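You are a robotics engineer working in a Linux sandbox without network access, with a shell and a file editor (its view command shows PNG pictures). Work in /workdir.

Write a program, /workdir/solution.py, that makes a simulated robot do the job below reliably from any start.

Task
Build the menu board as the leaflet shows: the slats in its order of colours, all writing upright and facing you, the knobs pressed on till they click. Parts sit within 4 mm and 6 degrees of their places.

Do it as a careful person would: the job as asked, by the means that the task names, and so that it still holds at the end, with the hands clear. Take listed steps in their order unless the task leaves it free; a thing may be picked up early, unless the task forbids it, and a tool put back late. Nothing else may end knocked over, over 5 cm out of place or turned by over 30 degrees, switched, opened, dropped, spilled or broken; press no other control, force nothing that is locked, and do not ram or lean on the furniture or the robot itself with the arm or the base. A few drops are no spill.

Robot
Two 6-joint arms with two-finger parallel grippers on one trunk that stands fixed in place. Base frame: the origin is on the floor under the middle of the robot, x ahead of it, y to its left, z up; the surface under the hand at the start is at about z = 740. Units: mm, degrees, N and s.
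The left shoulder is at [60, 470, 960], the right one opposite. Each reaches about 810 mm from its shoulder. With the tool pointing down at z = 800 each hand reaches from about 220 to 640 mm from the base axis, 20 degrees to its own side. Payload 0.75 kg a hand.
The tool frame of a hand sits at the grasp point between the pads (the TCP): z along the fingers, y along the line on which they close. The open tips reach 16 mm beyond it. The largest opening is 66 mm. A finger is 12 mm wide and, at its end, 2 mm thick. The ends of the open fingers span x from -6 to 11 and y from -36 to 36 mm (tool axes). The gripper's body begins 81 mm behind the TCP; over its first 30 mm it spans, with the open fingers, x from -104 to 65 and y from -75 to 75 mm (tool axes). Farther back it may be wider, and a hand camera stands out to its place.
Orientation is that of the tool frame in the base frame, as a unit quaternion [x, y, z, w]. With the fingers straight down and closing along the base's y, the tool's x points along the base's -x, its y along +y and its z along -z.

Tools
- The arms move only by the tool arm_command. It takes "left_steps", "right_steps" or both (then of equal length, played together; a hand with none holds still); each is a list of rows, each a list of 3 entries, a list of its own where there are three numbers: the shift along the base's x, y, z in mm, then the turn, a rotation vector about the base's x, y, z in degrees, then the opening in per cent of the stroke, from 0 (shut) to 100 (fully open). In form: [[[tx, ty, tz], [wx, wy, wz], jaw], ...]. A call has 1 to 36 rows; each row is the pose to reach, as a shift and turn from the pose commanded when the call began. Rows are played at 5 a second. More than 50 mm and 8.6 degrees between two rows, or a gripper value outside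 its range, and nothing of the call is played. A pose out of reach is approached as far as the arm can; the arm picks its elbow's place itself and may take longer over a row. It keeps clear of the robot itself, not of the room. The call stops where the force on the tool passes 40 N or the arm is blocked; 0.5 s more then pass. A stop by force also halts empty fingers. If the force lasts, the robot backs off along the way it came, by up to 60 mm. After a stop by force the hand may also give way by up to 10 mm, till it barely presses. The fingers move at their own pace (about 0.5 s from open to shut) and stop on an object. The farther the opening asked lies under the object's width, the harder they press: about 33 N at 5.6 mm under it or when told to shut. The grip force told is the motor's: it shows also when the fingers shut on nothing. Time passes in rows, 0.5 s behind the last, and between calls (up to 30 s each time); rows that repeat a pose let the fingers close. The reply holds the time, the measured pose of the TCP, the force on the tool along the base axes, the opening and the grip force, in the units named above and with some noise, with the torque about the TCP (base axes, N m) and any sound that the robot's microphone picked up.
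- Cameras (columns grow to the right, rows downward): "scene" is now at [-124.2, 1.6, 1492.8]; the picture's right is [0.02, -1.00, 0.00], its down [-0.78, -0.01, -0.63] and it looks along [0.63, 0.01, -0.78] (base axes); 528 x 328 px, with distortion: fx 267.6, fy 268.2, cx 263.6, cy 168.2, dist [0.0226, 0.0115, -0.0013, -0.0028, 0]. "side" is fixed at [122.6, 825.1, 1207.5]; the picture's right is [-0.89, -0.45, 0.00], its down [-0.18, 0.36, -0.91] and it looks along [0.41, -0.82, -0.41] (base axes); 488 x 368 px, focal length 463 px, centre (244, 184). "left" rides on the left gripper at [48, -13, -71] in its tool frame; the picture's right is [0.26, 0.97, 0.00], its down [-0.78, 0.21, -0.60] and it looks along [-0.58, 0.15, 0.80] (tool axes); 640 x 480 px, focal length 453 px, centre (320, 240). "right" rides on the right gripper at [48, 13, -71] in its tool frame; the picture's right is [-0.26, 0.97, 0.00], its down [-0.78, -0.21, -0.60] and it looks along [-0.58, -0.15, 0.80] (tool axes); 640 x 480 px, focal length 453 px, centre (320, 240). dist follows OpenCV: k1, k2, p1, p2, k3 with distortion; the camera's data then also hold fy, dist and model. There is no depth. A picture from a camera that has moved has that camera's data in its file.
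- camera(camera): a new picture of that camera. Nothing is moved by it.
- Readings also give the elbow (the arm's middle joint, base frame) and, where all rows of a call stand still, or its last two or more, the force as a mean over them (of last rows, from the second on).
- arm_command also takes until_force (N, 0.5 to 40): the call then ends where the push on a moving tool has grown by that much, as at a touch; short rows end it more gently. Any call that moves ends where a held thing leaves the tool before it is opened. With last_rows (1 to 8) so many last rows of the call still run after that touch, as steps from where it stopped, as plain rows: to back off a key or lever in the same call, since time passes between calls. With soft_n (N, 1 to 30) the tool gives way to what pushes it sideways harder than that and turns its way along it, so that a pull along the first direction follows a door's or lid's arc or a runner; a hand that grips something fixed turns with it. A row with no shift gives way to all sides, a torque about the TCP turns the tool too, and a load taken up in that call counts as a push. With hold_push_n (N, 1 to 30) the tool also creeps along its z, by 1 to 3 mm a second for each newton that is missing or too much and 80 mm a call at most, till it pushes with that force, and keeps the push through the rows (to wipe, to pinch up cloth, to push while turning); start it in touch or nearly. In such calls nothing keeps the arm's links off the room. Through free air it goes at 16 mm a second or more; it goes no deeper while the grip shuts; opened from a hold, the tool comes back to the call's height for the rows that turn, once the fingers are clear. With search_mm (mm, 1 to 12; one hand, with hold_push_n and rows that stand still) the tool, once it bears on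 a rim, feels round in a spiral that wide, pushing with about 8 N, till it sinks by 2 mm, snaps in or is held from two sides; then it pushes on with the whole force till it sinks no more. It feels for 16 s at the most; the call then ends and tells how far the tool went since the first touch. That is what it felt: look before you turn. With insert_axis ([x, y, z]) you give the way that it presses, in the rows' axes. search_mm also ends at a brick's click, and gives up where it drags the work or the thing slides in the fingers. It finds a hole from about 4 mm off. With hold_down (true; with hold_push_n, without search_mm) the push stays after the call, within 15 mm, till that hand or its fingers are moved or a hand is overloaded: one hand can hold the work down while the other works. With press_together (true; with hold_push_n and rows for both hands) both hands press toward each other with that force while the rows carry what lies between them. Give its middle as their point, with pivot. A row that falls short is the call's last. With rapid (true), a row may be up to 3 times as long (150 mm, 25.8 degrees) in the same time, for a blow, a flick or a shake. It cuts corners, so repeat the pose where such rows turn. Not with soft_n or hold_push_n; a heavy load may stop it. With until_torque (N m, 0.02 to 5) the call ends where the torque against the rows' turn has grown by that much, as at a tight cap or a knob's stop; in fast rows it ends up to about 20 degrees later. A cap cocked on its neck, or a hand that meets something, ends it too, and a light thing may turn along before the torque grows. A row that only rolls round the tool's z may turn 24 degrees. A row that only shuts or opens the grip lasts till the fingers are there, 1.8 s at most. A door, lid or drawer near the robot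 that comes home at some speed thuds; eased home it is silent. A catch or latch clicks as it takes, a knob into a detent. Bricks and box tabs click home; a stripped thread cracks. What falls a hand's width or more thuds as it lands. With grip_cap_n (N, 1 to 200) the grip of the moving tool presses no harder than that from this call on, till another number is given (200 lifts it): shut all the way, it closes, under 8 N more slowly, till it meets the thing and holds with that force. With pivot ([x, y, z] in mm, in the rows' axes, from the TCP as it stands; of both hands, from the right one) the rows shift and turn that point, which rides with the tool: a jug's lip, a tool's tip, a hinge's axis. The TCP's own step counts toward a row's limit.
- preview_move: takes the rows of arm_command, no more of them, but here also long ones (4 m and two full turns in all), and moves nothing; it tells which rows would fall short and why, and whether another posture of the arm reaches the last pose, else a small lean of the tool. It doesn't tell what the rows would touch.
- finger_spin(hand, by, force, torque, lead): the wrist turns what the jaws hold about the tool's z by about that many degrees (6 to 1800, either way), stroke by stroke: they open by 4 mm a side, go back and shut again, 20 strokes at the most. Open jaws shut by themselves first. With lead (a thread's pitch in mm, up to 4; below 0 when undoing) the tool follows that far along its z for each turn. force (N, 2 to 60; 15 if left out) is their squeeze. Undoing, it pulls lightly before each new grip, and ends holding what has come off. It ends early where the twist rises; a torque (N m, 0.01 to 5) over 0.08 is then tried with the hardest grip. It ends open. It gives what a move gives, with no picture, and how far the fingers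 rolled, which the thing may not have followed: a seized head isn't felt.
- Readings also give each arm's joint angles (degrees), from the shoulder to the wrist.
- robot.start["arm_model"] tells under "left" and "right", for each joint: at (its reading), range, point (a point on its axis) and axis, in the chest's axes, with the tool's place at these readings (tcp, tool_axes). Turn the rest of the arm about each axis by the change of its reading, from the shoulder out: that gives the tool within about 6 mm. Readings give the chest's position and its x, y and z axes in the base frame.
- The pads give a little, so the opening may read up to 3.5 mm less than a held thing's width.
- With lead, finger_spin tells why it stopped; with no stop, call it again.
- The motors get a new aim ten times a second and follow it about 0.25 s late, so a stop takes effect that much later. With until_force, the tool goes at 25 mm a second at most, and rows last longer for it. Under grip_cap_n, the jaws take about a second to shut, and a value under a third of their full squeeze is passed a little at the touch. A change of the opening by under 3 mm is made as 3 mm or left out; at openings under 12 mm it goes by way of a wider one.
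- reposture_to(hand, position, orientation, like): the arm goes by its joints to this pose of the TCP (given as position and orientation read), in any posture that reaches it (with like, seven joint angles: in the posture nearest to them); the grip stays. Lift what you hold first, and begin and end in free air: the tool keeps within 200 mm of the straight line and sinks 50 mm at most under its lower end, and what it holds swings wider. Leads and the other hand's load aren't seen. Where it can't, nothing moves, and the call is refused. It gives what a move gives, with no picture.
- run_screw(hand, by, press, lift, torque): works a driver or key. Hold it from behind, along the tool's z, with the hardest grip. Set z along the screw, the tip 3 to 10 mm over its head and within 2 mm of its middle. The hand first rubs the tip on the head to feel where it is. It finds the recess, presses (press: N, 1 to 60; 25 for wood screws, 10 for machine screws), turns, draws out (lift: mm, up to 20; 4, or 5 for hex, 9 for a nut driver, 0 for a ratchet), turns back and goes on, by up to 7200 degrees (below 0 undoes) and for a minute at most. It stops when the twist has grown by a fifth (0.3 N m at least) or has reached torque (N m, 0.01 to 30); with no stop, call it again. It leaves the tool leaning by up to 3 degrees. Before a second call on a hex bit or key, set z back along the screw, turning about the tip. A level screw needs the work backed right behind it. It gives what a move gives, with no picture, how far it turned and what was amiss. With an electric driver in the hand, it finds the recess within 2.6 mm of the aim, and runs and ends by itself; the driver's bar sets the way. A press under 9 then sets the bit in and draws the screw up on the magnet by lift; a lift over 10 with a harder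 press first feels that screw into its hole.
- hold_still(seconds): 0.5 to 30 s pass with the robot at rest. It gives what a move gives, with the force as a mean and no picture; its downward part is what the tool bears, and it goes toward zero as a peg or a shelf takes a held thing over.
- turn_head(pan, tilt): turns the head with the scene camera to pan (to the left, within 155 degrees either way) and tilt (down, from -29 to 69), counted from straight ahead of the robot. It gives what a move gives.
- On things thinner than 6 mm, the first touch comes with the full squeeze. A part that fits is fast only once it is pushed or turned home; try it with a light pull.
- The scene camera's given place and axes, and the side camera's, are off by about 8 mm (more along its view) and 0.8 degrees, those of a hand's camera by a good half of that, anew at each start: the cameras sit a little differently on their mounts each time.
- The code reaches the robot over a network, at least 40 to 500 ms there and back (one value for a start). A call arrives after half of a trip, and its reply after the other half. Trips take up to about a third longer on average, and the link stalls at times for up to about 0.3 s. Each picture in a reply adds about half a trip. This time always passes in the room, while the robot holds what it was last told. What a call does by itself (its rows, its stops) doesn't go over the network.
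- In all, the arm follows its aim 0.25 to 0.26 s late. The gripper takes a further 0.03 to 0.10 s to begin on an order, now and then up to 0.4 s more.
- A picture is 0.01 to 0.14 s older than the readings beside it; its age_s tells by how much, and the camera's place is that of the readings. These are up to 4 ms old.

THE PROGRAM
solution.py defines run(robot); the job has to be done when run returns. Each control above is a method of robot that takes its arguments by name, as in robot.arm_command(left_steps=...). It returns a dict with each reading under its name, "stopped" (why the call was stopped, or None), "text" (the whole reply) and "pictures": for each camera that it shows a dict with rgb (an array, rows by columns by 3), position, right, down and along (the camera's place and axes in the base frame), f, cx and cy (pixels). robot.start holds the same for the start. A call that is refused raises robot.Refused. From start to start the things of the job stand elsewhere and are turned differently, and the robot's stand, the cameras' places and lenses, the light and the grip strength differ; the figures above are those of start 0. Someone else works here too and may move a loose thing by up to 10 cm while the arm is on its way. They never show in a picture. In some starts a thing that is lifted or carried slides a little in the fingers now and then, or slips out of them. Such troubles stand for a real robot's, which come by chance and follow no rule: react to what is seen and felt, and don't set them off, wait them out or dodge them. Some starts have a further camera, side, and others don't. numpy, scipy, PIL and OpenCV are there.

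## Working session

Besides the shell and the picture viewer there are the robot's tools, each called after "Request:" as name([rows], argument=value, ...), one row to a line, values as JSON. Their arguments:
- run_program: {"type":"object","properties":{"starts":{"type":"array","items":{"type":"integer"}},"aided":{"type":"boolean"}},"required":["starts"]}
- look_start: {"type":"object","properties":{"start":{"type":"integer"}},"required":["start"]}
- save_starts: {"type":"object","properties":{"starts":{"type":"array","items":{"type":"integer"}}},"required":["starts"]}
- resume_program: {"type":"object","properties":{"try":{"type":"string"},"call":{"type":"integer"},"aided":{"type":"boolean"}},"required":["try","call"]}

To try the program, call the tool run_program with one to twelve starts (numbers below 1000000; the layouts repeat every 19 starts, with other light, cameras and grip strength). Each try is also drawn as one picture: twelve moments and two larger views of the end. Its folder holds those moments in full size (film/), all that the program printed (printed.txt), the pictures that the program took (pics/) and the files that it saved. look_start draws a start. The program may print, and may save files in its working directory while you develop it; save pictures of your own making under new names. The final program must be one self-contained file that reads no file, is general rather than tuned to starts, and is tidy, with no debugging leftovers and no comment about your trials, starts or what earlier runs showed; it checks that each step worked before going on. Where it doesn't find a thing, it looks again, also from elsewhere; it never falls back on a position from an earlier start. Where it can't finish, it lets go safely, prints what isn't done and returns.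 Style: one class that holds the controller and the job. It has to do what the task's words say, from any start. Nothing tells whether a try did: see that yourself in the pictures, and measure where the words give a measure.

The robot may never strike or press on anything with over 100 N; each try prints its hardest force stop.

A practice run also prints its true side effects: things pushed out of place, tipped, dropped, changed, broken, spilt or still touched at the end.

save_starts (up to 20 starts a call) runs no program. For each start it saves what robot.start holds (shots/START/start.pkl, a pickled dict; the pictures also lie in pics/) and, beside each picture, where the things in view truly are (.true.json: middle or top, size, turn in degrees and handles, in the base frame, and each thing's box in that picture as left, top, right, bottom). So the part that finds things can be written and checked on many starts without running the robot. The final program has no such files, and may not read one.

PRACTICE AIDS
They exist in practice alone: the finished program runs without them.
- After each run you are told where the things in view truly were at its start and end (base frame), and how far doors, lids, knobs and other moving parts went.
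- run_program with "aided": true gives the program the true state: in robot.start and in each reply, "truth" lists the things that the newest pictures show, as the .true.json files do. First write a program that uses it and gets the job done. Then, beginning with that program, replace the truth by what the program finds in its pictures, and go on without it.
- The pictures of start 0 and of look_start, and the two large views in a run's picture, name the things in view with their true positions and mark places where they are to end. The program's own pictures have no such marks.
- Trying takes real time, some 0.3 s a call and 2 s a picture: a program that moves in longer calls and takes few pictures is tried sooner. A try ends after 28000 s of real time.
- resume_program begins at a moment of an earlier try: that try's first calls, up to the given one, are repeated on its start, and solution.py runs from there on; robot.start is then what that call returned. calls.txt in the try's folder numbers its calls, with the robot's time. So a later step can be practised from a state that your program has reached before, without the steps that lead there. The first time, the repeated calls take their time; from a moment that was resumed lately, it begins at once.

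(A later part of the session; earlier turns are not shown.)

```bash
cd /workdir; cat src/b_est.py src/c_find.py
```

```text
class MenuBoard:
    """The controller and the job."""

    def __init__(self, robot):
        self.robot = robot
        self.reading, self.heard = robot.start, ""
        self.x, self.P = np.zeros(0), np.zeros((0, 0))
        self.things, self.greys = [], {"scene": [], "left": [], "right": []}
        self.random = np.random.default_rng(0)
        self.scene = self.node("scene", None, np.eye(4), spread((6, 6, 12), 0.8))
        self.left, self.right = self.hands = [self.make_hand(name) for name in ("left", "right")]
        self.make_things()
        self.order = self.front = None
        self.fitted, self.pressed, self.shifted, self.setbacks = [], {}, collections.Counter(), 0

    # ------------------------------------------------------------ estimates

    def node(self, kind, parent, pose, sigma, **more):
        """A frame that rides on `parent`, with its own errors among the filter's unknowns."""
        n = len(self.x)
        self.x, self.P = np.pad(self.x, (0, len(sigma))), np.pad(self.P, (0, len(sigma)))
        node = Record(kind=kind, parent=parent, pose=pose, slot=slice(n, len(self.x)), **more)
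        self.loosen(node, sigma)
        return node

    def make_hand(self, name):
        shoulder = np.add(self.reading["chest position"], self.reading["arm_model"][name]["point"][1])
        hand = Record(name=name, shoulder=frame(shoulder), side=1 if name == "right" else -1, load=None, plan=None, visited=[], jaw=100.0)
        hand.base = self.node("base", None, hand.shoulder, spread(5, (0.5, 0.5, 0.1)))
        joint_errors = np.r_[np.array([1.2, 1.2, 1.5, 3, 3, 3, 0.1, 2, 2, 4, 4, 1]) * DEG, 1.5, 1.5]
        hand.arm = self.node("arm", hand.base, None, joint_errors, hand=hand)
        hand.tool = self.node("tool", hand.arm, np.eye(4), self.WANDER, solids=[], hand=hand)
        mount = inv(self.read_pose(hand)) @ camera_frame(self.reading["pictures"][name])
        hand.camera = self.node("camera", hand.tool, mount, spread((4.5, 4.5, 7), 0.5))
        hand.command, hand.way = self.read_pose(hand), np.zeros(6)
        hand.drag = np.array([[0, -0.3, -0.5, 0, 0, 0], [0.25, 0.6, 0.45, 0.12, 0.1, 0.3], [0, -1, -0.3, -0.5, -0.5, 0]]).T * DEG
        hand.drag_doubt = np.array([np.diag(np.square([0.6, 0.12, 1.0]))] * 6)
        hand.q, hand.gap = self.read_joints(hand), self.reading[name + "_finger_gap"]
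        return hand

    WANDER = spread(0.6, 0.13)

    def loosen(self, node, sigma, about=None):
        """Adds doubt along and about the node's own axes, or those of the frame `about` in the room."""
        A = np.diag(sigma) if about is None else adjoint(inv(self.where(node)) @ about) * sigma
        self.P[node.slot, node.slot] += A @ A.T

    def attach(self, thing, parent, pose, sigma):
        """From now on the thing rides on `parent` (None: the room) at `pose`."""
        thing.parent, thing.pose = parent, pose
        self.x[thing.slot] = self.P[thing.slot] = self.P[:, thing.slot] = 0
        self.loosen(thing, sigma)

    def turn_round(self, thing, flip):
        """The thing is taken to be turned by `flip`, a half turn about one of its own axes or none."""
        signs, slot = np.tile(np.diag(flip)[:3].round(), 2), thing.slot
        thing.pose = thing.pose @ flip
        self.x[slot] *= signs
        self.P[slot] *= signs[:, None]
        self.P[:, slot] *= signs

    def add(self, kind, parent, pose, sigma, paint=None):
        return self.node(kind, parent, pose, sigma, solids=shape(kind, paint), paint=paint, sure=False, fallen=False, read=True)

    def locate(self, node, x):
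        """The node's frame in the room, and its twist per unknown."""
        if node is None:
            return np.eye(4), np.zeros((6, len(x)))
        T, J = self.locate(node.parent, x)
        error = x[node.slot]
        if node.kind == "arm":
            q = node.hand.q[None]
            levers = weight_levers(q + error[:6])[0]
            tool, points, axes = (value[0] for value in forward(q + error[:6] + error[6:12] * levers, error[12:]))
            twists = np.c_[np.cross(points, axes), axes]
            lengths = np.c_[np.diff(points[1:4], axis=0) / FOREARM, np.zeros((2, 3))]
            J[:, node.slot] = adjoint(T) @ np.vstack([twists, twists * levers[:, None], lengths]).T
            return T @ tool, J
        T = T @ node.pose
        J[:, node.slot] = adjoint(T @ frame(error[:3]))
        return T @ frame(error[:3], rot(error[3:])), J

    def where(self, node):
        return self.locate(node, self.x)[0]

    def read_pose(self, hand):
        return frame(self.reading[hand.name + "_position"], Rotation.from_quat(self.reading[hand.name + "_orientation"]).as_matrix())

    def read_joints(self, hand):
        return inverse(inv(hand.shoulder) @ self.read_pose(hand)[None])[0]

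    def moved_to(self, hand, q):
        """Takes new joint readings. What the arm's model leaves unexplained fades with the way gone."""
        keep = np.exp(-0.02 - np.linalg.norm((q - hand.q) / (np.array([15, 15, 15, 40, 40, 40]) * DEG)))
        slot = hand.tool.slot
        self.x[slot] *= keep
        self.P[slot] *= keep
        self.P[:, slot] *= keep
        self.loosen(hand.tool, self.WANDER * np.sqrt(1 - keep ** 2))
        hand.q = q

    # ------------------------------------------------------------ seeing

    def picture(self, hand=None):
        """A new picture from a hand's camera or, with no hand, from the head's."""
        name = hand.name if hand else "scene"
        if hand:
            self.take_reading(self.robot.hold_still(seconds=0.5))
            hand.tool.solids = finger_shapes(hand.gap)
        data = self.robot.camera(camera=name)["pictures"][name]
        if not hand:
            self.scene.pose = camera_frame(data)
        camera = hand.camera if hand else self.scene
        view = Record(hand=hand, camera=camera, T=self.where(camera), size=data["rgb"].shape[1::-1], rgb=data["rgb"].astype(np.float32),
                      f=np.array([data["f"], data.get("fy", data["f"])]), centre=np.array([data["cx"], data["cy"]]) - 0.5, dist=data.get("dist"),
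                      spacing=6 if hand else 2.5, fingers=[hand.tool] if hand else [], matched={}, slid=set())
        self.greys[name].append(colour_cast(view))
        view.maps = paint_maps(view.rgb, np.median([grey for grey in self.greys[name] if np.isfinite(grey).all()] or [(0, 0)], axis=0))
        return view

    def expected_edges(self, view, things, x):
        """The outline points that these things should show, each in its thing's frame."""
        view.T = self.locate(view.camera, x)[0]
        everything = self.things + view.fingers
        frames = [self.locate(thing, x)[0] for thing in everything]
        placed = [(body, T) for thing, T in zip(everything, frames) for body in thing.solids]
        owners = np.array([k for k, thing in enumerate(everything) for _ in thing.solids], int)
        wanted = np.array([things.index(thing) if thing in things else -1 for thing in everything], int)
        edges = outline(view, placed, view.spacing)
        owner = owners[edges.solid]
        edges.owner = wanted[owner]
        edges.local = np.einsum("nj,nji->ni", edges.points - np.array(frames)[owner, :3, 3], np.array(frames)[owner, :3, :3])
        return some(edges, (edges.owner >= 0) & ~self.hidden_by_robot(view, edges.points))

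    def hidden_by_robot(self, view, points, beyond=150):
        balls = [self.arm_balls(hand, hand.q[None])[0] for hand in self.hands if hand is not view.hand]
        eye = view.T[:3, 3]
        stand = cast(eye, points - eye, [(self.STAND, np.eye(4))])[0] < 1
        return stand | behind_balls(eye, points, np.vstack(balls) + (0, 0, 0, 2.5), beyond)

    def predict(self, view, things, edges, x):
        """The outline points' pixels, and how they move per unknown, (n, 2, unknowns)."""
        view.T, camera = self.locate(view.camera, x)
        px, motion = np.zeros((len(edges.owner), 2)), np.zeros((len(edges.owner), 2, len(x)))
        for k in np.unique(edges.owner):
            T, J = self.locate(things[k], x)
            points = apply(T, edges.local[edges.owner == k])
            px[edges.owner == k], motion[edges.owner == k] = project(view, points)[0], pixel_motion(view, points) @ (J - camera)
        return px, motion

    def line_up(self, view, things, edges):
        """A first guess for the unknowns: the best contrast on a grid along the three most doubtful directions."""
        edges = some(edges, slice(None, None, len(edges.owner) // 120 + 1))
        px, motion = self.predict(view, things, edges, self.x)
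        A = np.einsum("ni,nij->nj", edges.normal, motion)
        power, modes = np.linalg.eigh(A @ self.P @ A.T)
        directions = self.P @ A.T @ modes[:, -3:] / np.sqrt(np.maximum(power[-3:], 1e-9))
        pixels = np.sqrt(np.maximum(power[-3:], 0) / len(A))
        step = max(view.spacing / 2, np.prod(6 * pixels + 1) ** (1 / 3) / 32)
        trials = np.array(list(itertools.product(*(np.linspace(-3, 3, 2 * int(3 * p / step) + 1) * (3 * p > step) for p in pixels))))
        trials = trials[(trials ** 2).sum(1) < 14]
        moved = px.astype(np.float32) + (trials @ (motion @ directions).reshape(-1, 3).T).reshape(len(trials), -1, 2).astype(np.float32)
        score = contrast(view, edges, moved, 1.2 * step).mean(1) - 0.004 * (trials ** 2).sum(1)
        return self.x + directions @ trials[score.argmax()]

    def match(self, view, things):
        """Fits the things' outlines to the picture, and learns from those that then lie on their edges."""
        edges = self.expected_edges(view, things, self.x)
        if len(edges.owner) < 10:
            return
        x, trusted = self.line_up(view, things, edges), np.ones(len(things), bool)
        for stage, reach in enumerate((12, 9, 6, 4, 3, 3, 3)):
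            if stage in (0, 3):
                edges = self.expected_edges(view, things, x)
                if len(edges.owner) < 10:
                    return
            px, motion = self.predict(view, things, edges, x)
            A = np.einsum("ni,nij->nj", edges.normal, motion)
            noise = np.hypot(0.4, 0.15 * view.f[0] / edges.depth)
            reach = max(3, reach * view.spacing / 6)
            offset = edge_offsets(view, edges, px, np.minimum(reach, 3 + 3 * np.sqrt(((A @ self.P) * A).sum(1))))
            count = np.bincount(edges.owner, minlength=len(things))
            if stage == 5:
                hit = np.abs(offset) < 0.3 + 2 * noise
                along = motion[np.arange(len(A)), :, np.array([thing.slot.start for thing in things])[edges.owner]]
                ends = np.abs((along * edges.normal).sum(1)) > 0.6 * np.linalg.norm(along, axis=1)
                good, slid = np.bincount(edges.owner, hit, len(things)), np.bincount(edges.owner, ends * (0.3 - hit), len(things)) > 2
                trusted = (good >= 10) & (good >= 0.6 * count) & ~slid  # a thing moved along itself still fits with its long edges
                view.slid = view.slid.difference(things).union(itertools.compress(things, slid))
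                view.matched.update({thing: (good[k], count[k], trusted[k]) for k, thing in enumerate(things)})
            use = ~np.isnan(offset) & trusted[edges.owner]
            A, share, scale = A[use], np.minimum(1, 30 / count[edges.owner[use]]), np.maximum(noise[use], (reach - 2) / 3)
            target = offset[use] + A @ (x - self.x)
            for _ in range(3):
                weight = share / scale ** 2 / (1 + ((target - A @ (x - self.x)) / (1.5 * scale)) ** 2)
                P = np.linalg.solve(np.eye(len(x)) + self.P @ (A.T * weight) @ A, self.P)
                x = self.x + P @ (A.T @ (weight * target))
        self.x, self.P = x, (P + P.T) / 2
        view.T = self.where(view.camera)

    def saw(self, view, thing):
        return view.matched.get(thing, (0, 0, False))[2]

    def study(self, view):
        """Matches all things in the picture together, then singly those that didn't fit."""
        self.match(view, self.things)
        for thing in self.things:
            if view.matched.get(thing, (0, 11))[1] > 10 and not self.saw(view, thing):
                self.match(view, [thing])
        return view

    # ------------------------------------------------------------ finding

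    def make_things(self):
        """Everything that the job needs. A thing joins self.things when it has been found."""
        def loose(kind):
            return self.add(kind, None, frame(TABLE * Z) @ turn(Z, -np.pi / 2) @ standing(kind), spread(0, 0), TINTED)
        self.leaflet, self.foot, self.rail = (loose(kind) for kind in ("leaflet", "foot", "rail"))
        self.knobs = [loose("knob") for _ in HOLES]
        self.racks = {kind: loose(kind + " rack") for kind in ("dish", "post", "price")}
        self.posts = [self.add("post", self.racks["post"], frame((0, y, 99)), spread((1, 1, 0.1), (0.3, 0.3, 1.5))) for y in (-80, 0, 80)]
        self.slats = [self.add(kind, self.racks[kind], frame((0, y, 21)), spread((2, 0.7, 0.2), (0.7, 0.1, 0.5)), TINTED)
                      for kind in ("dish", "price") for y in SLOTS]
        self.parts = [*self.posts, *self.slats, self.rail, *self.knobs]
        self.unsearched = np.ones(len(self.PATCHES))

    def wanted(self):
        """The things on the table that the rest of the job needs."""
        racks = [rack for rack in self.racks.values() if len(self.group(rack)) > 1]
        return [self.leaflet] * (not self.order) + [thing for thing in (*racks, self.foot, *self.parts) if thing.parent is None]

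    def group(self, thing):
        """The thing and what it holds."""
        return [thing] + [part for part in self.parts if part.parent is thing]

    def forget(self, thing):
        for member in self.group(thing):
            self.things.remove(member)
            member.sure = False

    def placed(self, things):
        return [(body, T) for thing, T in zip(things, map(self.where, things)) for body in thing.solids]

    def shown(self, view, points, reach=1.0, beyond=150):
        """Which points lie in the picture with nothing before them."""
        eye, shown = view.T[:3, 3], in_picture(view, *project(view, points))
        shown[shown] = cast(eye, points[shown] - eye, self.placed(self.things + view.fingers))[0] > reach
        shown[shown] = ~self.hidden_by_robot(view, points[shown], beyond)
        return shown

    def find(self, thing, view, spots):
        """Searches the picture for a thing that stands on one of these spots."""
        group, rest, small = self.group(thing), standing(thing.kind), thing.kind == "knob"
        placed = [(body, rest @ inv(self.where(thing)) @ T) for body, T in self.placed(group)]
        spots = spots[self.shown(view, spots + rest[:3, 3])]
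        if len(spots):
            widened = cv2.dilate(view.maps[DARK if small else TINTED], np.ones((3 if small else int(3 * view.spacing),) * 2))
            paint = pixels_at(view, widened, spots + rest[:3, 3])
            spots = spots[paint - (np.quantile(paint, 0.3) if small else 0) > 0.6]
        if not len(spots):
            return False
        swing = {"knob": 0, "leaflet": 30, "foot": 90, "rail": 90}.get(thing.kind, 60)
        turns = heading(self.where(thing)) + np.arange(-swing, swing + 1, 6) * DEG
        scores, guesses = scan(view, placed, spots, turns, 6), [(0, None)]
        for _ in range(7):
            i, k = np.unravel_index(scores.argmax(), scores.shape)
            near, fine = spots[i] + grid(range(-8, 9, 2), range(-8, 9, 2), 0), turns[k] + np.arange(-4.5, -4 if small else 5, 1.5) * DEG
            score = scan(view, placed, near, fine, 2.5)
            T = frame(near[score.max(1).argmax()], rot(fine[score.max(0).argmax()] * Z))
            if self.shown(view, apply(T @ rest, [0 * Z]), 1.01).all():
                guesses.append((score.max(), T))
            scores[np.linalg.norm(spots - spots[i], axis=1) < 25] = -1
        score, T = max(guesses, key=lambda guess: guess[0])
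        print("GUESS", thing.kind, np.sort(np.round([g[0] for g in guesses], 2))[::-1][:4], score and T[:2, 3], score and round(heading(T) / DEG))
        if score < (0.88 if small else 0.35 if thing is self.foot and self.fitted else 0.55):
            return False
        self.attach(thing, None, T @ rest, spread(0, 0))
        self.loosen(thing, spread((60, 60, 0.1), (0.05, 0.05, 0.1 if small else 12)), T)
        if thing is self.leaflet:
            self.loosen(thing, spread((0, 0, 3), (2, 0.3, 0)))
        self.things += group
        edges = self.expected_edges(view, group, self.x)
        A = np.einsum("ni,nij->nj", edges.normal, self.predict(view, group, edges, self.x)[1])
        self.P = np.linalg.solve(np.eye(len(self.x)) + self.P @ A.T @ A * (view.spacing * len(A) + 1) ** -1 * 8, self.P)
        return True

    def tell_ends(self, thing, view):
        """Turns the estimate of the foot or the rail round if its middle hole shows on the other side."""
        T, top = self.where(thing), STANDS[thing.kind] + 0.1
        spots = [apply(T, grid((x - 2, x, x + 2), (-2, 0, 2), top)) for x in (HOLES[1], -HOLES[1])]
        if self.saw(view, thing) and self.shown(view, np.vstack(spots), 0.995).all():
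            here, there = (pixels_at(view, view.maps[DARK], points).mean() for points in spots)
            if there > here + 0.4:
                self.turn_round(thing, turn(Z, np.pi))
            return abs(there - here) > 0.4
        return False

    def colours_at(self, view, patches):
        """The slats' four colours in the order that best explains four patches of points, and its lead over the next best."""
        strength = np.array([pixels_at(view, view.maps, points).sum(1) / max(len(points), 5) for points in patches])
        second, best = sorted((strength[range(4), order].sum(), order) for order in itertools.permutations(COLOURS))[-2:]
        return best[1], best[0] - second[0]

    def tell_colours(self, rack, view):
        slats = self.group(rack)[1:]
        patches = [apply(self.where(slat), np.linspace(-0.9, 0.9, 15)[:, None] * slat.solids[0].half * X + 14 * Z) for slat in slats]
        order, lead = self.colours_at(view, [points[self.shown(view, points, 0.97)] for points in patches])
        print("COLOURS", order, round(lead, 2))
        for thing, paint in zip([rack] + slats, (WOOD, *order)) if lead > 0.8 else ():
            thing.paint, thing.solids = paint, shape(thing.kind, paint)
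        return lead > 0.8

    def read_leaflet(self, view):
        bands = [apply(self.where(self.leaflet), band) for band in BANDS]
        order, lead = self.colours_at(view, [points[self.shown(view, points, 0.98)] for points in bands])
        print("ORDER", order, round(lead, 2))
        self.order = order if lead > 0.7 else None
        return lead > 0.7

    def confirm(self, thing, view):
        """Whether a hand's picture bears a find out, and shows what else has to be known of it."""
        if thing.kind == "post rack":
            for member in self.group(thing):
                member.sure = member.sure or self.saw(view, member)
            return all(member.sure for member in self.group(thing)[1:])
        if not self.saw(view, thing):
            return False
        if thing is self.leaflet:
            return self.read_leaflet(view)
        if thing.kind in ("foot", "rail") and len(self.group(thing)) == 1:
            return self.tell_ends(thing, view)
        if thing in self.slats:
            return self.read_slat(thing, view) is not None
        return thing.kind not in ("dish rack", "price rack") or thing.paint == WOOD or self.tell_colours(thing, view)

    def landmarks(self, thing):
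        """The points of a thing that a good view shows."""
        if thing is self.leaflet:
            return apply(self.where(thing), [*BANDS[0][::5], *BANDS[3][::5], (-90, -1, 0), (0, -1, 0), (90, -1, 0)])
        points = corners_of(thing.solids)[slice(None) if thing.fallen else slice(1, None, 2)]
        return apply(self.where(thing), np.vstack([points, [(x, 0, points[0, 2]) for x in (-45, 45)]]) if thing.kind in ("foot", "rail") else points)

    def view_of(self, points, distance, hands=None, margin=25, low=40, facing=0 * Z):
        """Brings a free hand's camera to where it sees the points, and studies its picture. Unless the hand is named, the other one parks."""
        for hand in hands or sorted(self.hands, key=lambda hand: (bool(hand.load), np.linalg.norm(hand.shoulder[:3, 3] - points.mean(0)))):
            if not hands:
                self.park(self.other(hand))
            for q in itertools.chain.from_iterable(self.viewpoints(hand, points, distance * k, margin, low, facing)[:2] for k in (1, 1.4, 1.9)):
                try:
                    path = self.route(hand, q, margin)
                except Failed:
                    continue
                self.follow(hand, path[(len(path) - 1) % 3::3])
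                hand.visited.append(q)
                view = self.picture(hand)
                if len(hand.visited) < 3:
                    self.match(view, view.fingers)
                return self.study(view)
        return self.study(self.picture())

    def take_in(self, view):
        """Looks in a picture for all that is missing, and confirms earlier finds."""
        for thing in self.wanted():
            if thing not in self.things and not thing.fallen and self.find(thing, view, self.SPOTS) and view.hand:
                self.match(view, self.group(thing))
            if thing in self.things and view.hand and not thing.sure:
                thing.sure = self.confirm(thing, view)
        self.unsearched[self.shown(view, self.PATCHES)] *= 0.05 if view.hand else 0.2

    SPOTS, PATCHES = grid(range(170, 880, 6), range(-590, 560, 6)), grid(range(200, 720, 20), range(-560, 520, 20), TABLE + 13)

    def take_stock(self):
        """Looks on, from elsewhere each time, till every loose thing has been found and confirmed; a lost one first near where it was."""
        misses = collections.Counter()
        for _ in range(30):
            doubtful = next((thing for thing in self.wanted() if thing in self.things and not thing.sure), None)
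            fallen = next((thing for thing in self.wanted() if thing not in self.things and thing.fallen), None)
            if doubtful:
                view = self.view_of(self.landmarks(doubtful), 170 if doubtful.kind == "knob" else 280)
                self.take_in(view)
                misses[doubtful] += 1
                if not doubtful.sure and misses[doubtful] % (1 if doubtful.kind == "knob" else 3) == 0:
                    self.forget(doubtful)
                    self.take_in(view)
            elif fallen:
                self.find_fallen(fallen)
            elif all(thing.sure for thing in self.wanted()):
                return
            else:
                near = cdist(self.PATCHES, self.PATCHES) < 110
                likely = cdist(self.PATCHES, [self.where(thing)[:3, 3] for thing in self.wanted() if not thing.sure]).min(1) < 120
                weight = self.unsearched * (self.room_at(self.PATCHES, self.things) > 8) * np.where(likely, 300, 1)
                chosen = near[(near @ weight).argmax()]
                self.unsearched[chosen] *= 0.6
                self.take_in(self.view_of(self.PATCHES[chosen & (weight >= weight[chosen].mean())], 300, low=55))
        raise Failed("not found: " + ", ".join(thing.kind for thing in self.wanted() if not thing.sure))

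    def review(self):
        """Checks from the head that things are still where they were, and finds those that aren't."""
        view = self.look()
        for thing in self.wanted():
            good, count, _ = np.sum([view.matched.get(member, (0, 0, 0)) for member in self.group(thing)], axis=0)
            if thing in self.things and count > (5 if thing in self.knobs else 20) and good < 0.3 * count:
                print("   GONE", thing.kind, good, count)
                self.forget(thing)
        self.unsearched[:] = 1
        self.take_in(view)
        self.take_stock()

    def survey(self):
        """Finds everything from the head, then views it with each hand from several sides, which also calibrates the arms."""
        for hand in self.hands:
            self.take_command(hand)
            self.match(self.picture(hand), [hand.tool])
        for hand in self.hands:
            self.park(hand)
        self.take_in(self.picture())
        for hand in self.hands:
            self.park(self.other(hand))
            for k in range(6):
                large = [thing for thing in (*self.racks.values(), self.foot, self.rail) if thing in self.things]
                large.sort(key=lambda thing: hand.side * self.where(thing)[1, 3])
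                points = self.landmarks(large[k % min(len(large), 3)]) if large else self.PATCHES[self.PATCHES[:, 1] * hand.side < 0]
                self.take_in(self.view_of(points, 350 if k < 2 else 260, [hand], 30, 55 if k < 2 else 45))
        self.take_stock()
        for kind in ("price", "dish"):
            self.note_writing(self.group(self.racks[kind])[1:])
        self.front = min(apply(self.where(thing), corners_of(thing.solids))[:, 0].min() for thing in self.things)  # the table reaches at least this near
```

```bash
cd /workdir; cat src/d_move.py
```

```text
    # ------------------------------------------------------------ planning

    def other(self, hand):
        return self.left if hand is self.right else self.right

    def joints(self, hand, T):
        """The joint readings at which the tool truly is at the frames T."""
        error, wander = self.x[hand.arm.slot], self.x[hand.tool.slot]
        q = inverse(inv(self.where(hand.base)) @ T @ inv(frame(wander[:3], rot(wander[3:]))), error[12:])
        true = q - error[:6] - error[6:12] * weight_levers(q)
        true[q[:, 2] < CROOK + 0.05, 2] = 0
        return true

    def arm_balls(self, hand, q, gap=None):
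        """Balls round the gripper, the forearm and the upper arm, for joint readings (n, 6)."""
        error, base = self.x[hand.arm.slot], self.where(hand.base)
        tool, points, _ = forward(q + error[:6] + error[6:12] * weight_levers(q + error[:6]), error[12:])
        shoulder, elbow, wrist = np.moveaxis(apply(base, points[:, 1:4]), 1, 0)
        links = np.concatenate([np.linspace(shoulder, elbow, 6, axis=1), np.linspace(elbow, wrist, 9, axis=1)], 1)
        gripper = carried(base @ tool, gripper_balls(hand.gap if gap is None else gap, hand.side))
        return np.concatenate([gripper, np.pad(links, ((0, 0), (0, 0), (0, 1)), constant_values=42)], 1)

    def room_at(self, centres, things, radii=0.0):
        """How far (at most 60 mm) balls are from the nearest of the things."""
        gaps = np.full(len(centres), 60.0) + radii
        for thing in things:
            local, corners = apply(inv(self.where(thing)), centres), corners_of(thing.solids)
            near = np.flatnonzero(np.maximum(corners[0] - local, local - corners[-1]).max(1) < gaps)
            for body in thing.solids if len(near) else ():
                outside = np.abs(local[near] - body.middle) - body.half
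                gaps[near] = np.minimum(gaps[near], np.linalg.norm(np.maximum(outside, 0), axis=1) + np.minimum(outside.max(1), 0))
        return gaps - radii

    def room_round(self, thing, frames):
        """How far the thing would be from all others at each of these frames."""
        points = apply(frames, np.vstack([points_of(thing.solids), skin(thing.solids, 200)[0]]))
        return self.room_at(points.reshape(-1, 3), [other for other in self.things if other is not thing]).reshape(points.shape[:-1]).min(-1)

    def clearance(self, hand, q, gap=None, ignore=(), laden=True, alone=False):
        """The room in mm (at most 60) that is left round the arm and its load, for joint readings (n, 6)."""
        balls = self.arm_balls(hand, q, gap)
        outlying, forearm = balls[:, balls[0, :, 3] < 30, None], balls[:, None, -9:-2, :3]
        room = np.minimum(60, 5 * (np.linalg.norm(outlying[..., :3] - forearm, axis=-1) - outlying[..., 3] - 31).min((1, 2)))
        if hand.load and laden:
            error = self.x[hand.arm.slot]
            tool = self.where(hand.base) @ forward(q + error[:6] + error[6:12] * weight_levers(q + error[:6]), error[12:])[0]
            balls = np.concatenate([carried(tool @ inv(self.where(hand.tool)) @ self.where(hand.load), thing_balls(hand.load.solids)), balls], 1)
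        centres, radii = balls[:, :-15, :3], balls[0, :-15, 3]
        stand = (np.abs(centres - self.STAND.middle) - self.STAND.half).max(-1)
        blind = len(hand.visited) < 2 or any(post not in self.things for post in self.posts)  # then it keeps above the tallest part
        room = np.minimum(room, (np.minimum(stand, np.minimum(centres[..., 2] - TABLE - 210 * blind, centres[..., 1] - self.WALL)) - radii).min(1))
        centres, radii = balls[..., :3].reshape(-1, 3), balls[..., 3].ravel()
        gaps = self.room_at(centres, [thing for thing in self.things if thing is not hand.load and thing not in ignore], radii)
        if not alone:
            theirs = self.arm_balls(self.other(hand), self.other(hand).q[None])[0]
            theirs, big = theirs[theirs[:, 3] > 7], radii > 7
            gaps[big] = np.minimum(gaps[big], (cdist(centres[big], theirs[:, :3]) - theirs[:, 3]).min(1) - radii[big] - 35)
        return np.minimum(room, gaps.reshape(len(q), -1).min(1))

    STAND, WALL = box((-300, 175), (-700, 700), (0, 840), PLAIN), -635.0

    def route(self, hand, goal, margin):
        """Joint readings on a free way to `goal`. Near its ends the way may be as narrow as they are."""
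        ends = np.array([hand.q, goal])
        narrow = self.clearance(hand, ends) - 2
        if narrow[1] < -2:
            raise Failed(f"the {hand.name} arm has no room where it should go")

        def free(q):
            away = cdist(q * SWEEP, ends * SWEEP)
            least = np.maximum(narrow + 0.12 * away, np.minimum(narrow + 0.4 * away, 0)).min(1)
            return (self.clearance(hand, q) >= np.minimum(least, margin)) & ((slack(q) > 0) | (away.min(1) < 60))

        def line(a, b):
            return np.linspace(a, b, int(np.linalg.norm((b - a) * SWEEP) / 16) + 2)

        if free(line(*ends)).all():
            return line(*ends)[1:]
        tools = hand.shoulder @ forward(ends)[0]
        for count in (60, 250):
            raised = [inverse(inv(hand.shoulder) @ frame(height * Z) @ tools) for height in (25, 50, 90, 150, 220)]
            scattered = ends[0] + self.random.uniform(-0.1, 1.1, (count, 1)) * (ends[1] - ends[0]) + self.random.normal(
                (0, -0.25, 0, 0, 0, 0), np.array([0.2, 0.25, 0.3, 0.25, 0.3, 0.3]) * (count / 60) ** 0.4, (count, 6))
            nodes = np.vstack(raised + [scattered])
            nodes = np.vstack([ends, nodes[free(nodes)]])
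            cost, checked = cdist(nodes * SWEEP, nodes * SWEEP) ** 1.05 + 15, {}
            while len(checked) < 2 * count:
                distance, before = dijkstra(cost, indices=0, return_predecessors=True)
                if np.isinf(distance[1]):
                    break
                way = [1]
                while way[0]:
                    way.insert(0, before[way[0]])
                for a, b in zip(way, way[1:]):
                    if (a, b) not in checked:
                        checked[a, b] = free(line(nodes[a], nodes[b])).all()
                    if not checked[a, b]:
                        cost[a, b] = cost[b, a] = 0
                        break
                else:
                    return np.vstack([line(nodes[a], nodes[b])[1:] for a, b in zip(way, way[1:])])
        raise Failed(f"the {hand.name} arm finds no free way")

    def viewpoints(self, hand, points, distance, margin, low, facing):
        """Joint readings from which the hand's camera sees the points well, best first: unlike its last ones, and on the side `facing`."""
        n = 5000
        bearing, rise = self.random.uniform(-np.pi, np.pi, n), np.arcsin(self.random.uniform(np.sin(low * DEG), 1, n))
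        R = rot(np.outer(bearing, Z)) @ rot(np.outer(np.pi / 2 + rise, Y)) @ rot(np.outer(self.random.uniform(-np.pi, np.pi, n), Z))
        far = distance * self.random.uniform(0.9, 1.4, n)
        cameras = frame(points.mean(0) - far[:, None] * (R @ (0, -0.2, 0.98)), R)
        mount = inv(self.where(hand.tool)) @ self.where(hand.camera)
        q = self.joints(hand, cameras @ inv(mount))
        q, cameras, far = (value[(slack(q) > 4 * DEG) & (q[:, 4] > 25 * DEG)] for value in (q, cameras, far))
        local = apply(inv(cameras), points)
        fingers = carried(inv(mount), gripper_balls(hand.gap, hand.side))
        shown = (np.abs(local[..., :2]) < local[..., 2:] * (0.64, 0.47)).all(-1) & ~behind_balls(0 * Z, local, fingers[fingers[:, 2] > 25] + (0, 0, 0, 1))
        cost = 0.5 * far / distance + np.linalg.norm((q - hand.q) * SWEEP, axis=1) / 4000 + 2.5 * cameras[:, :3, 2] @ facing
        for earlier in hand.visited[-5:]:
            cost += np.exp(-np.linalg.norm(q - earlier, axis=1) ** 2 / (45 * DEG) ** 2)
        best = np.argsort(cost - 2 * shown.mean(1))[:150]
        best = best[self.clearance(hand, q[best]) > margin][:50] if len(best) else best
        placed = self.placed(self.things)
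        theirs = self.arm_balls(self.other(hand), self.other(hand).q[None])[0]
        for k in best:
            eye = cameras[k, :3, 3]
            shown[k] &= (cast(eye, points - eye, placed)[0] > 1 - 25 / far[k]) & ~behind_balls(eye, points, theirs, 0 if facing.any() else 100)
        return q[sorted((k for k in best if shown[k].any()), key=lambda k: cost[k] - 2 * shown[k].mean())]

    # ------------------------------------------------------------ moving

    def take_reading(self, reply):
        self.reading = reply
        self.heard += "".join(sound for sound in ("snap", "click") if sound in reply["text"])
        for hand in self.hands:
            self.moved_to(hand, self.read_joints(hand))
            hand.gap = reply[hand.name + "_finger_gap"]

    def send(self, hand, frames, **options):
        """Plays commanded tool frames, one to a row."""
        rows = [hand.command]
        for T in frames:
            distance, angle = apart(rows[-1], T)
            rows += list(between(rows[-1], T, np.linspace(0, 1, int(max(distance / 45, angle / (8 * DEG))) + 2)[1:]))
        for first in range(1, len(rows), 36):
            steps = [[(T - hand.command)[:3, 3].tolist(), (rotvec(T[:3, :3] @ hand.command[:3, :3].T) / DEG).tolist(), hand.jaw]
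                     for T in rows[first:first + 36]]
            self.take_reading(self.robot.arm_command(**{hand.name + "_steps": steps}, **options))
            hand.command = rows[first + len(steps) - 1]
            if self.reading["stopped"] or "out of reach" in self.reading["text"]:
                hand.command = self.read_pose(hand)
                raise Failed(f"the {hand.name} arm was stopped: {self.reading['stopped'] or 'it fell short'}")

    def take_command(self, hand):
        """Draws the hand up and in a little by a move to a stated pose, so that its commanded pose is known."""
        hand.command = now = self.read_pose(hand)
        inward = (hand.shoulder - now)[:3, 3] * (1, 1, 0)
        for share in (0, 0.04, 0.1):
            T = frame(20 * Z + share * inward) @ now
            with contextlib.suppress(self.robot.Refused):
                self.take_reading(self.robot.reposture_to(hand=hand.name, position=T[:3, 3].tolist(), like=list(self.reading[hand.name + "_joint angles"]),
                                                          orientation=Rotation.from_matrix(T[:3, :3]).as_quat().tolist()))
                hand.command = T
                return

    def drag_terms(self, q, way):
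        """Each joint trails its command by an offset, by friction against its way, and by its sag."""
        return np.stack([np.ones(6), way, weight_levers(q[None])[0]], 1)

    def follow(self, hand, path, learn=True):
        """Moves through the joint readings `path`, commanding each joint ahead by what it trails."""
        commands, last, driven = [], hand.q, np.zeros(6, bool)
        for q in path:
            moving = np.abs(q - last) > 0.07 * DEG
            hand.way, last, driven = np.where(moving, np.sign(q - last), hand.way), np.where(moving, q, last), driven | moving
            commands.append(last + (self.drag_terms(q, hand.way) * hand.drag).sum(1))
        self.send(hand, hand.shoulder @ forward(np.array(commands + commands[-1:]))[0])
        for j, terms in enumerate(self.drag_terms(hand.q, hand.way) if learn else ()):
            doubt = hand.drag_doubt[j]
            doubt += np.diag(np.square([0.05, 0.02, 0.02]))
            gain = doubt @ terms / (terms @ doubt @ terms + (0.15 if driven[j] else 0.4) ** 2)
            hand.drag[j] += gain * np.clip(last[j] - hand.q[j], -2 * DEG, 2 * DEG)
            doubt -= np.outer(gain, terms @ doubt)

    def inch(self, hand, point, shift, yaw=0.0):
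        """Shifts a point that rides on the tool a little. The elbow and the wrist move the finest, and will do for a tool that points down."""
        _, points, axes = (value[0] for value in forward(hand.q[None] + self.x[hand.arm.slot][:6]))
        motion, n = np.c_[np.cross(axes, point - apply(self.where(hand.base), points)), axes[:, ::-1]], 4 if axes[5, 2] < -0.45 else 6
        change = np.r_[np.zeros(6 - n), np.linalg.solve(motion[-n:, :n].T, np.r_[shift, yaw, 0, 0][:n])]
        way = np.where(np.abs(change) > 0.04 * DEG, np.sign(change), hand.way) * (np.arange(6) >= 6 - n)
        q = inverse(inv(hand.shoulder) @ hand.command[None]) + change + (way - hand.way) * hand.drag[:, 1] * (1, 1, 0.7, 0.7, 0.7, 0.7)
        hand.way = way
        self.send(hand, hand.shoulder @ forward(q)[0])

    def travel(self, hand, goal, margin=22):
        path = self.route(hand, goal, margin)
        self.follow(hand, path[(len(path) - 1) % 3::3])

    def glide(self, hand, T, step=12, **options):
        """Moves the tool straight to where it truly is at T."""
        now = self.where(hand.tool)
        distance, angle = apart(now, T)
        path = self.joints(hand, between(now, T, np.linspace(0, 1, int(max(distance, 200 * angle) / step) + 2)[1:]))
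        if slack(path).min() < -3 * DEG:
            raise Failed(f"the {hand.name} arm can't reach")
        self.follow(hand, path, **options)

    def set_gap(self, hand, gap, **options):
        hand.jaw = float(np.clip(gap / 0.66, 0, 100))
        self.send(hand, [hand.command] * 4, **options)
```

```bash
cd /workdir; cat src/e_hand.py
```

```text
    # ------------------------------------------------------------ handling

    def look(self, hand=None):
        return self.study(self.picture(hand))

    def park(self, hand):
        if np.abs(hand.q - PARKED).max() > 6 * DEG:
            self.travel(hand, PARKED)

    def way_to_move(self, thing, base, places, entry, spare):
        """The best plan, or None, to take the thing to one of the `places` on `base`, which it enters from `entry` mm above,
        with `spare` mm of room and as many degrees left to the joints."""
        start, slat = self.where(thing), thing in self.slats
        flat = bool(start[2, 2] < 0.7)
        pads, price, width = holds(thing.kind, flat)
        goals, grips, opening = self.where(base) @ places, pads @ frame(np.negative(PADS)), width + (12 if thing.fallen else 18)
        least = 3 if base else 9  # the room needed at the goal; on the table it is judged that much higher up
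        heights = np.linspace(entry + (55 if slat else 30), 0, 24 if slat else 4) + (0 if base else least)
        needed = heights > entry - (18 if flat else 32) if slat else heights >= 0
        options, most = [], 0 if thing in self.posts or thing.fallen else 16 if slat and self.setbacks else 8
        for hand in self.hands:
            over = self.joints(hand, (frame(np.outer(heights[needed][[0, -1]], Z))[:, None, None] @ goals[:, None] @ grips).reshape(-1, 4, 4))
            over = over.reshape(2, len(goals), -1, 6)
            for skew in range(-most, most + 1, 4):
                takes = start @ pads @ turn(X, skew * DEG) @ frame(np.negative(PADS))
                q = np.array([self.joints(hand, frame(lift * Z) @ takes) for lift in (5 * thing.fallen, HOVER[thing.kind])])
                cost = (strain(q).sum(0) + strain(over).sum(0)) / 4 + 3 * abs(skew) + 25 * (2 + grips[:, 2, 2] + takes[:, 2, 2]) + price
                cost = cost + 100 * takes[:, 2, 1] ** 2 + self.random.uniform(0, 4 * self.setbacks, len(grips))
                fit = (np.minimum(slack(q).min(0), slack(over).min(0)) > spare * DEG) & (takes[:, 2, 2] < -0.3) & (np.abs(takes[:, 2, 1]) < 0.55)
                options += [(cost[k, i], hand, k, i, takes[i], q[:, i]) for k, i in np.argwhere(fit)]
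        best, at_goal, at_start = None, {}, {}
        for cost, hand, k, i, take, q in sorted(options, key=lambda option: option[0])[:600]:
            if best and cost > best.cost:
                break
            if q.tobytes() not in at_start:
                at_start[q.tobytes()] = self.clearance(hand, q, opening, laden=False, alone=True).min()
            room_at_start = at_start[q.tobytes()]
            if room_at_start > spare and (hand, k, i) not in at_goal:
                column = self.joints(hand, frame(np.outer(heights, Z)) @ goals[k] @ grips[i])
                room = self.clearance(hand, column, width + 9, [thing], laden=False, alone=True)
                at_goal[hand, k, i] = np.minimum.accumulate(np.where(slack(column) > 0, room, 0))
            if room_at_start > spare and at_goal[hand, k, i][needed][-1] > least:
                low = heights[at_goal[hand, k, i] > least][-1]
                cost += 0.5 * low + 1.5 * max(7 - room_at_start, 0)
                if not best or cost < best.cost:
                    best = Record(cost=cost, thing=thing, hand=hand, base=base, place=places[k], grip=grips[i], take=inv(start) @ take,
                                  width=width, opening=opening, entry=entry, top=heights[0], low=low, flat=flat)
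        return best

    def spot(self, view, thing):
        """Matches a thing, and what it stands in, near where it was. Where it shows next to no outline itself, the things that it is
        together with stand in for it. From so near one hole looks like the next, so a wider search waits for a view from farther off."""
        root = thing.parent or thing
        for shift, angle in ((1.5, 0.7), (8, 4)):
            self.loosen(root, spread((shift, shift, 0), (0, 0, angle)), level(self.where(root)))
            if shift > 2 and not self.setbacks:
                break
            plain = self.study(view).matched.get(thing, (0, 0))[1] > 25
            if root not in view.slid and any(self.saw(view, member) for member in ([thing] if plain else self.group(root))):
                return
        root.sure = thing.sure = False
        raise Failed(f"the {thing.kind} isn't where it was")

    def close_on(self, hand, thing, grip, width, opening):
        """Brings the open hand down on the thing, looking on the way, and shuts it."""
        self.set_gap(hand, opening)
        hover = HOVER[thing.kind]
        self.travel(hand, self.joints(hand, (frame(hover * Z) @ self.where(thing) @ grip)[None])[0], 15)
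        self.loosen(thing, spread((1, 0.5, 0), (0, 0, 0.4)))
        for height in (hover - 28, 11):
            view = self.picture(hand)
            if height == 11 or len(self.expected_edges(view, self.group(thing.parent or thing), self.x).owner) > 25:  # a leaning hand sees it late
                self.spot(view, thing)
            self.glide(hand, frame(height * Z) @ self.where(thing) @ grip)
        self.glide(hand, self.where(thing) @ grip, learn=thing is not self.foot)
        self.set_gap(hand, 0)
        if not self.grips(hand, width):
            raise Failed(f"the fingers missed the {thing.kind}")

    @staticmethod
    def grips(hand, width):
        return -3.5 < hand.gap - width < 2.5

    def take(self, plan):
        """Closes the hand on the thing and lifts it."""
        hand, thing = plan.hand, plan.thing
        self.close_on(hand, thing, plan.take, plan.width, plan.opening)
        tool, rack = self.where(hand.tool), thing.parent
        plan.home = rack, inv(self.where(rack)) @ self.where(thing)
        self.attach(thing, hand.tool, self.squared(inv(tool) @ self.where(thing), plan.grip), spread(0.2, 0.2))
        self.loosen(thing, spread((1, 0.2, 1), (0.2, 1, 0.3)), tool @ frame(PADS))
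        if rack:
            self.loosen(rack, spread((2.5, 2.5, 0), (0, 0, 1.2)))
        hand.load, hand.plan, self.heard = thing, plan, ""
        self.rise(hand, 45)
        self.check_load(hand)

    @staticmethod
    def squared(pose, grip):
        """The pose in the hand that a thing at `pose` takes once the flat pads have centred it."""
        error = frame(np.negative(PADS)) @ pose @ grip @ frame(PADS)
        return frame(PADS) @ frame(error[:3, 3] * (1, 0, 1), rot(rotvec(error[:3, :3]) * Y)) @ frame(np.negative(PADS)) @ inv(grip)

    def check_load(self, hand):
        """Feels that the thing is still held, and looks how it sits in the fingers now. A long slide must fit clearly better than none."""
        def good_after(slide, pivot):
            self.loosen(thing, spread((slide, 0.05, slide), (0.05, pivot, 0.05)), self.where(hand.tool) @ frame(PADS))
            return self.study(view).matched.get(thing, (0,))[0]
        for eye in hand.plan.eyes:
            view, thing = self.picture(eye), hand.load
            if not self.grips(hand, hand.plan.width):
                raise Failed(f"the {thing.kind} has slipped out")
            unmoved = good_after(0.4, 0.7)
            for slide, pivot in ((3, 4), (13 if thing.kind == "post" else 7, 10)):
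                if not self.saw(view, thing):
                    before = self.x.copy(), self.P.copy(), dict(view.matched)
                    if good_after(slide, pivot) < 1.3 * unmoved + 4 or not self.saw(view, thing):
                        self.x, self.P, view.matched = before
        return view

    def over(self, plan, height):
        """The tool's frame that brings its load so high over its place."""
        return frame(height * Z) @ self.where(plan.base) @ plan.place @ inv(self.where(plan.thing)) @ self.where(plan.hand.tool)

    def feel_way(self, hand, goal, entry, aside):
        """Sinks the load in small steps, kept over its seat; tells whether it went past the rim."""
        thing, bottom = hand.load, frame(BOTTOM[hand.load.kind] * Z)
        rim = (goal @ bottom)[:3, 3] + (*aside, entry)
        ordered = (self.where(thing) @ bottom)[2, 3] - rim[2]
        for _ in range(16):
            T = self.where(thing) @ bottom
            error = T[:3, 3] - rim
            if error[2] < -3.5 or (ordered < -6 and error[2] < -2.2):
                return True
            if ordered < -7:
                break
            step = 0.6 if 1 < error[2] < 4.5 and np.hypot(*error[:2]) > 0.7 else 2.2
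            yaw = 0.0 if thing.kind == "knob" else wrap(heading(goal) - heading(T))
            self.inch(hand, T[:3, 3], (*(-0.65 * error[:2]), -step), 0.6 * yaw)
            ordered = min(ordered, max(error[2], 0) + 2) - step if error[2] > 1.5 else ordered - step
        return False

    def seat(self, plan):
        """Lowers the load into its place, trying a little aside where it meets the rim."""
        hand, thing, base = plan.hand, plan.thing, plan.base
        if thing in self.slats:
            self.glide(hand, self.over(plan, plan.entry + 43))
        for attempt in range(10):
            self.glide(hand, self.over(plan, plan.entry + 16))
            self.check_load(hand)
            self.glide(hand, self.over(plan, plan.entry + 8))
            aside = self.where(base)[:2, :2] @ (0.7 * np.sqrt(attempt) * np.array([1.3 * np.cos(2.6 * attempt), 0.8 * np.sin(2.6 * attempt)]))
            if self.feel_way(hand, self.where(base) @ plan.place, plan.entry, aside):
                self.check_load(hand)
                T = inv(self.where(base) @ plan.place) @ self.where(thing)
                if T[2, 2] > np.cos(2.5 * DEG) and T[2, 3] < plan.entry - 1.5:
                    self.park(self.other(hand))
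                    self.glide(hand, self.over(plan, plan.low or -3), step=5, learn=False)
                    return
            self.rise(hand, 22)
            self.check_load(hand)
        base.sure = False
        raise Failed(f"the {thing.kind} doesn't go in")

    def lay_flat(self, thing):
        """The thing is now taken to rest on the table where it is; a fallen one may lean on something."""
        now = self.where(thing)
        T = settled(thing.solids, now)
        leaning = thing.fallen and misfit(thing.solids, now, T) > 3.5 and self.room_round(thing, T[None])[0] < 1
        self.attach(thing, None, now if leaning else T, spread(2, 4) if leaning else spread(0, 1.5 * (thing.fallen and thing in self.knobs)))
        self.loosen(thing, spread((3, 3, 0.1), (0.05, 0.05, 2)), level(T))

    def sight(self, thing, hand, limit=np.inf):
        """Looks at a thing from where the hand is, then from elsewhere; tells whether it is within `limit` mm of where it was left."""
        for attempt in range(3):
            view = self.view_of(apply(self.where(thing), corners_of(thing.solids)), 200, low=25) if attempt else self.look(hand)
            x, y, z = self.x[thing.slot][:3]
            if self.saw(view, thing) and max(abs(x), abs(y), z) < limit:
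                return
        (thing.parent or thing).sure = False
        raise Failed(f"the {thing.kind} isn't where it was put")

    def carry(self, plan):
        """Takes a part to its place, which is on the foot, in a rack or on the table."""
        hand, thing, base, plan.eyes = plan.hand, plan.thing, plan.base, [plan.hand]
        self.park(self.other(hand))
        if not hand.load:
            self.take(plan)
        self.travel(hand, self.joints(hand, self.over(plan, plan.top)[None])[0], 15)
        view = self.check_load(hand)
        if base:
            shown = [self.saw(view, member) for member in self.group(base) if view.matched.get(member, (0, 0))[1] > 25]
            if shown and not any(shown):
                self.spot(view, base)
            if not thing.read and not self.right_way_up(plan):
                return self.put_back(hand)
            if plan.flat:
                self.watch(plan)
            self.seat(plan)
        else:
            for height in (10, -2):
                self.glide(hand, self.over(plan, height), step=5, learn=height > 0)
        self.set_gap(hand, plan.width + 9)
        hand.load = None
        if base:
            self.attach(thing, base, plan.place, spread((0.6, 0.5, 3), (0.3, 0.7, 1.5 if thing.kind == "post" else 0.2)))
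        else:
            self.lay_flat(thing)
        if base and plan.flat and thing in self.slats:
            self.rise(hand, 35, -self.where(hand.tool)[:3, 2])
        self.rise(hand, plan.top - plan.low)
        if base is not self.foot:
            self.sight(thing, hand)

    def rise(self, hand, height, up=Z):
        """Draws the hand straight away, as far as the arm reaches."""
        frames = frame(np.outer(np.linspace(0, height, int(height / 12) + 2)[1:], up)) @ self.where(hand.tool)
        path = self.joints(hand, frames)
        path = path[np.minimum.accumulate(slack(path)) > -3 * DEG]
        if len(path):
            self.follow(hand, path, learn=False)

    def check_fit(self, thing):
        """Sees that a part which has been let go on the foot sits in its place."""
        self.sight(thing, min(self.hands, key=lambda hand: apart(self.where(hand.tool), self.where(thing))[0]), 3)
        self.attach(thing, self.foot, thing.pose, spread((0.5, 0.4, 0.2), (0.15, 0.15, 1.5 if thing.kind == "post" else 0.2)))
        self.fitted.append(thing)

    def put_back(self, hand):
        """Returns the load to where it came from."""
        plan = hand.plan
        plan.base, plan.place = plan.home
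        plan.entry = 0 if not plan.base else 20 if plan.thing in self.posts else 10
        plan.top, plan.low = plan.entry + 55, 0
        self.carry(plan)

    def set_down(self, hand):
        """Lowers the load onto whatever is under it, and lets go."""
        path = self.joints(hand, frame(np.outer(np.arange(0, -400, -4), Z)) @ self.where(hand.tool))
        path = path[np.minimum.accumulate(np.minimum(self.clearance(hand, path), slack(path))) > 0]
        if len(path):
            self.follow(hand, path[(len(path) - 1) % 4::4])
        self.set_gap(hand, hand.gap + 10)
        self.attach(hand.load, None, self.where(hand.load), spread(0, 0))
        hand.load = None
        self.rise(hand, 60)

    def touch(self, hand, thing, tool):
        """Brings the shut fingertips down to just over a thing, with the tool at `tool` in the thing's frame."""
        self.park(self.other(hand))
        self.set_gap(hand, 0)
        self.travel(hand, self.joints(hand, (frame(35 * Z) @ self.where(thing) @ tool)[None])[0], 15)
        self.look(hand)
        for height in (10, 1):
            self.glide(hand, frame(height * Z) @ self.where(thing) @ tool, step=5, learn=height > 5)

    def press(self, knob):
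        """Pushes on a knob with shut fingertips, harder step by step, and tells whether it clicked."""
        (tools, corner), options = pokes(12.6 * Z), []
        for hand in self.hands:
            q = np.array([self.joints(hand, frame(height * Z) @ self.where(knob) @ tools) for height in (-10, 40)])
            free = (slack(q).min(0) > 2 * DEG) & (self.clearance(hand, q[1], 0, alone=True) > 15)
            cost = strain(q).mean(0) + 150 * (1 + tools[:, 2, 2]) + self.random.uniform(0, 4 * self.setbacks, len(tools))
            options += [(cost[i], hand, tools[i], corner[i]) for i in np.flatnonzero(free)]
        if not options:
            raise Failed("no hand can press the knob")
        _, hand, tool, tip = min(options, key=lambda option: option[0])
        self.touch(hand, knob, tool)
        touch, commands = self.where(hand.tool), []
        while not self.heard and len(commands) < 16 and np.linalg.norm(self.reading[hand.name + "_ft_force"]) < 37:
            now = self.where(hand.tool)
            error = (apply(now, [tip]) - apply(touch, [tip]))[0]
            commands.append(hand.command)
            about = frame(apply(hand.command, [tip])[0])
            righted = about @ frame(R=rot(0.6 * rotvec(touch[:3, :3] @ now[:3, :3].T))) @ inv(about) @ hand.command
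            self.send(hand, [frame((-0.8 * error[0], -0.8 * error[1], -4)) @ righted] * 3)
            print("   press", len(commands), error, self.reading[hand.name + "_ft_force"], self.heard)
        self.send(hand, commands[::-1])
        self.rise(hand, 40)
        if not self.heard and self.setbacks < 3:
            raise Failed("a knob didn't click")
        return bool(self.heard)
```

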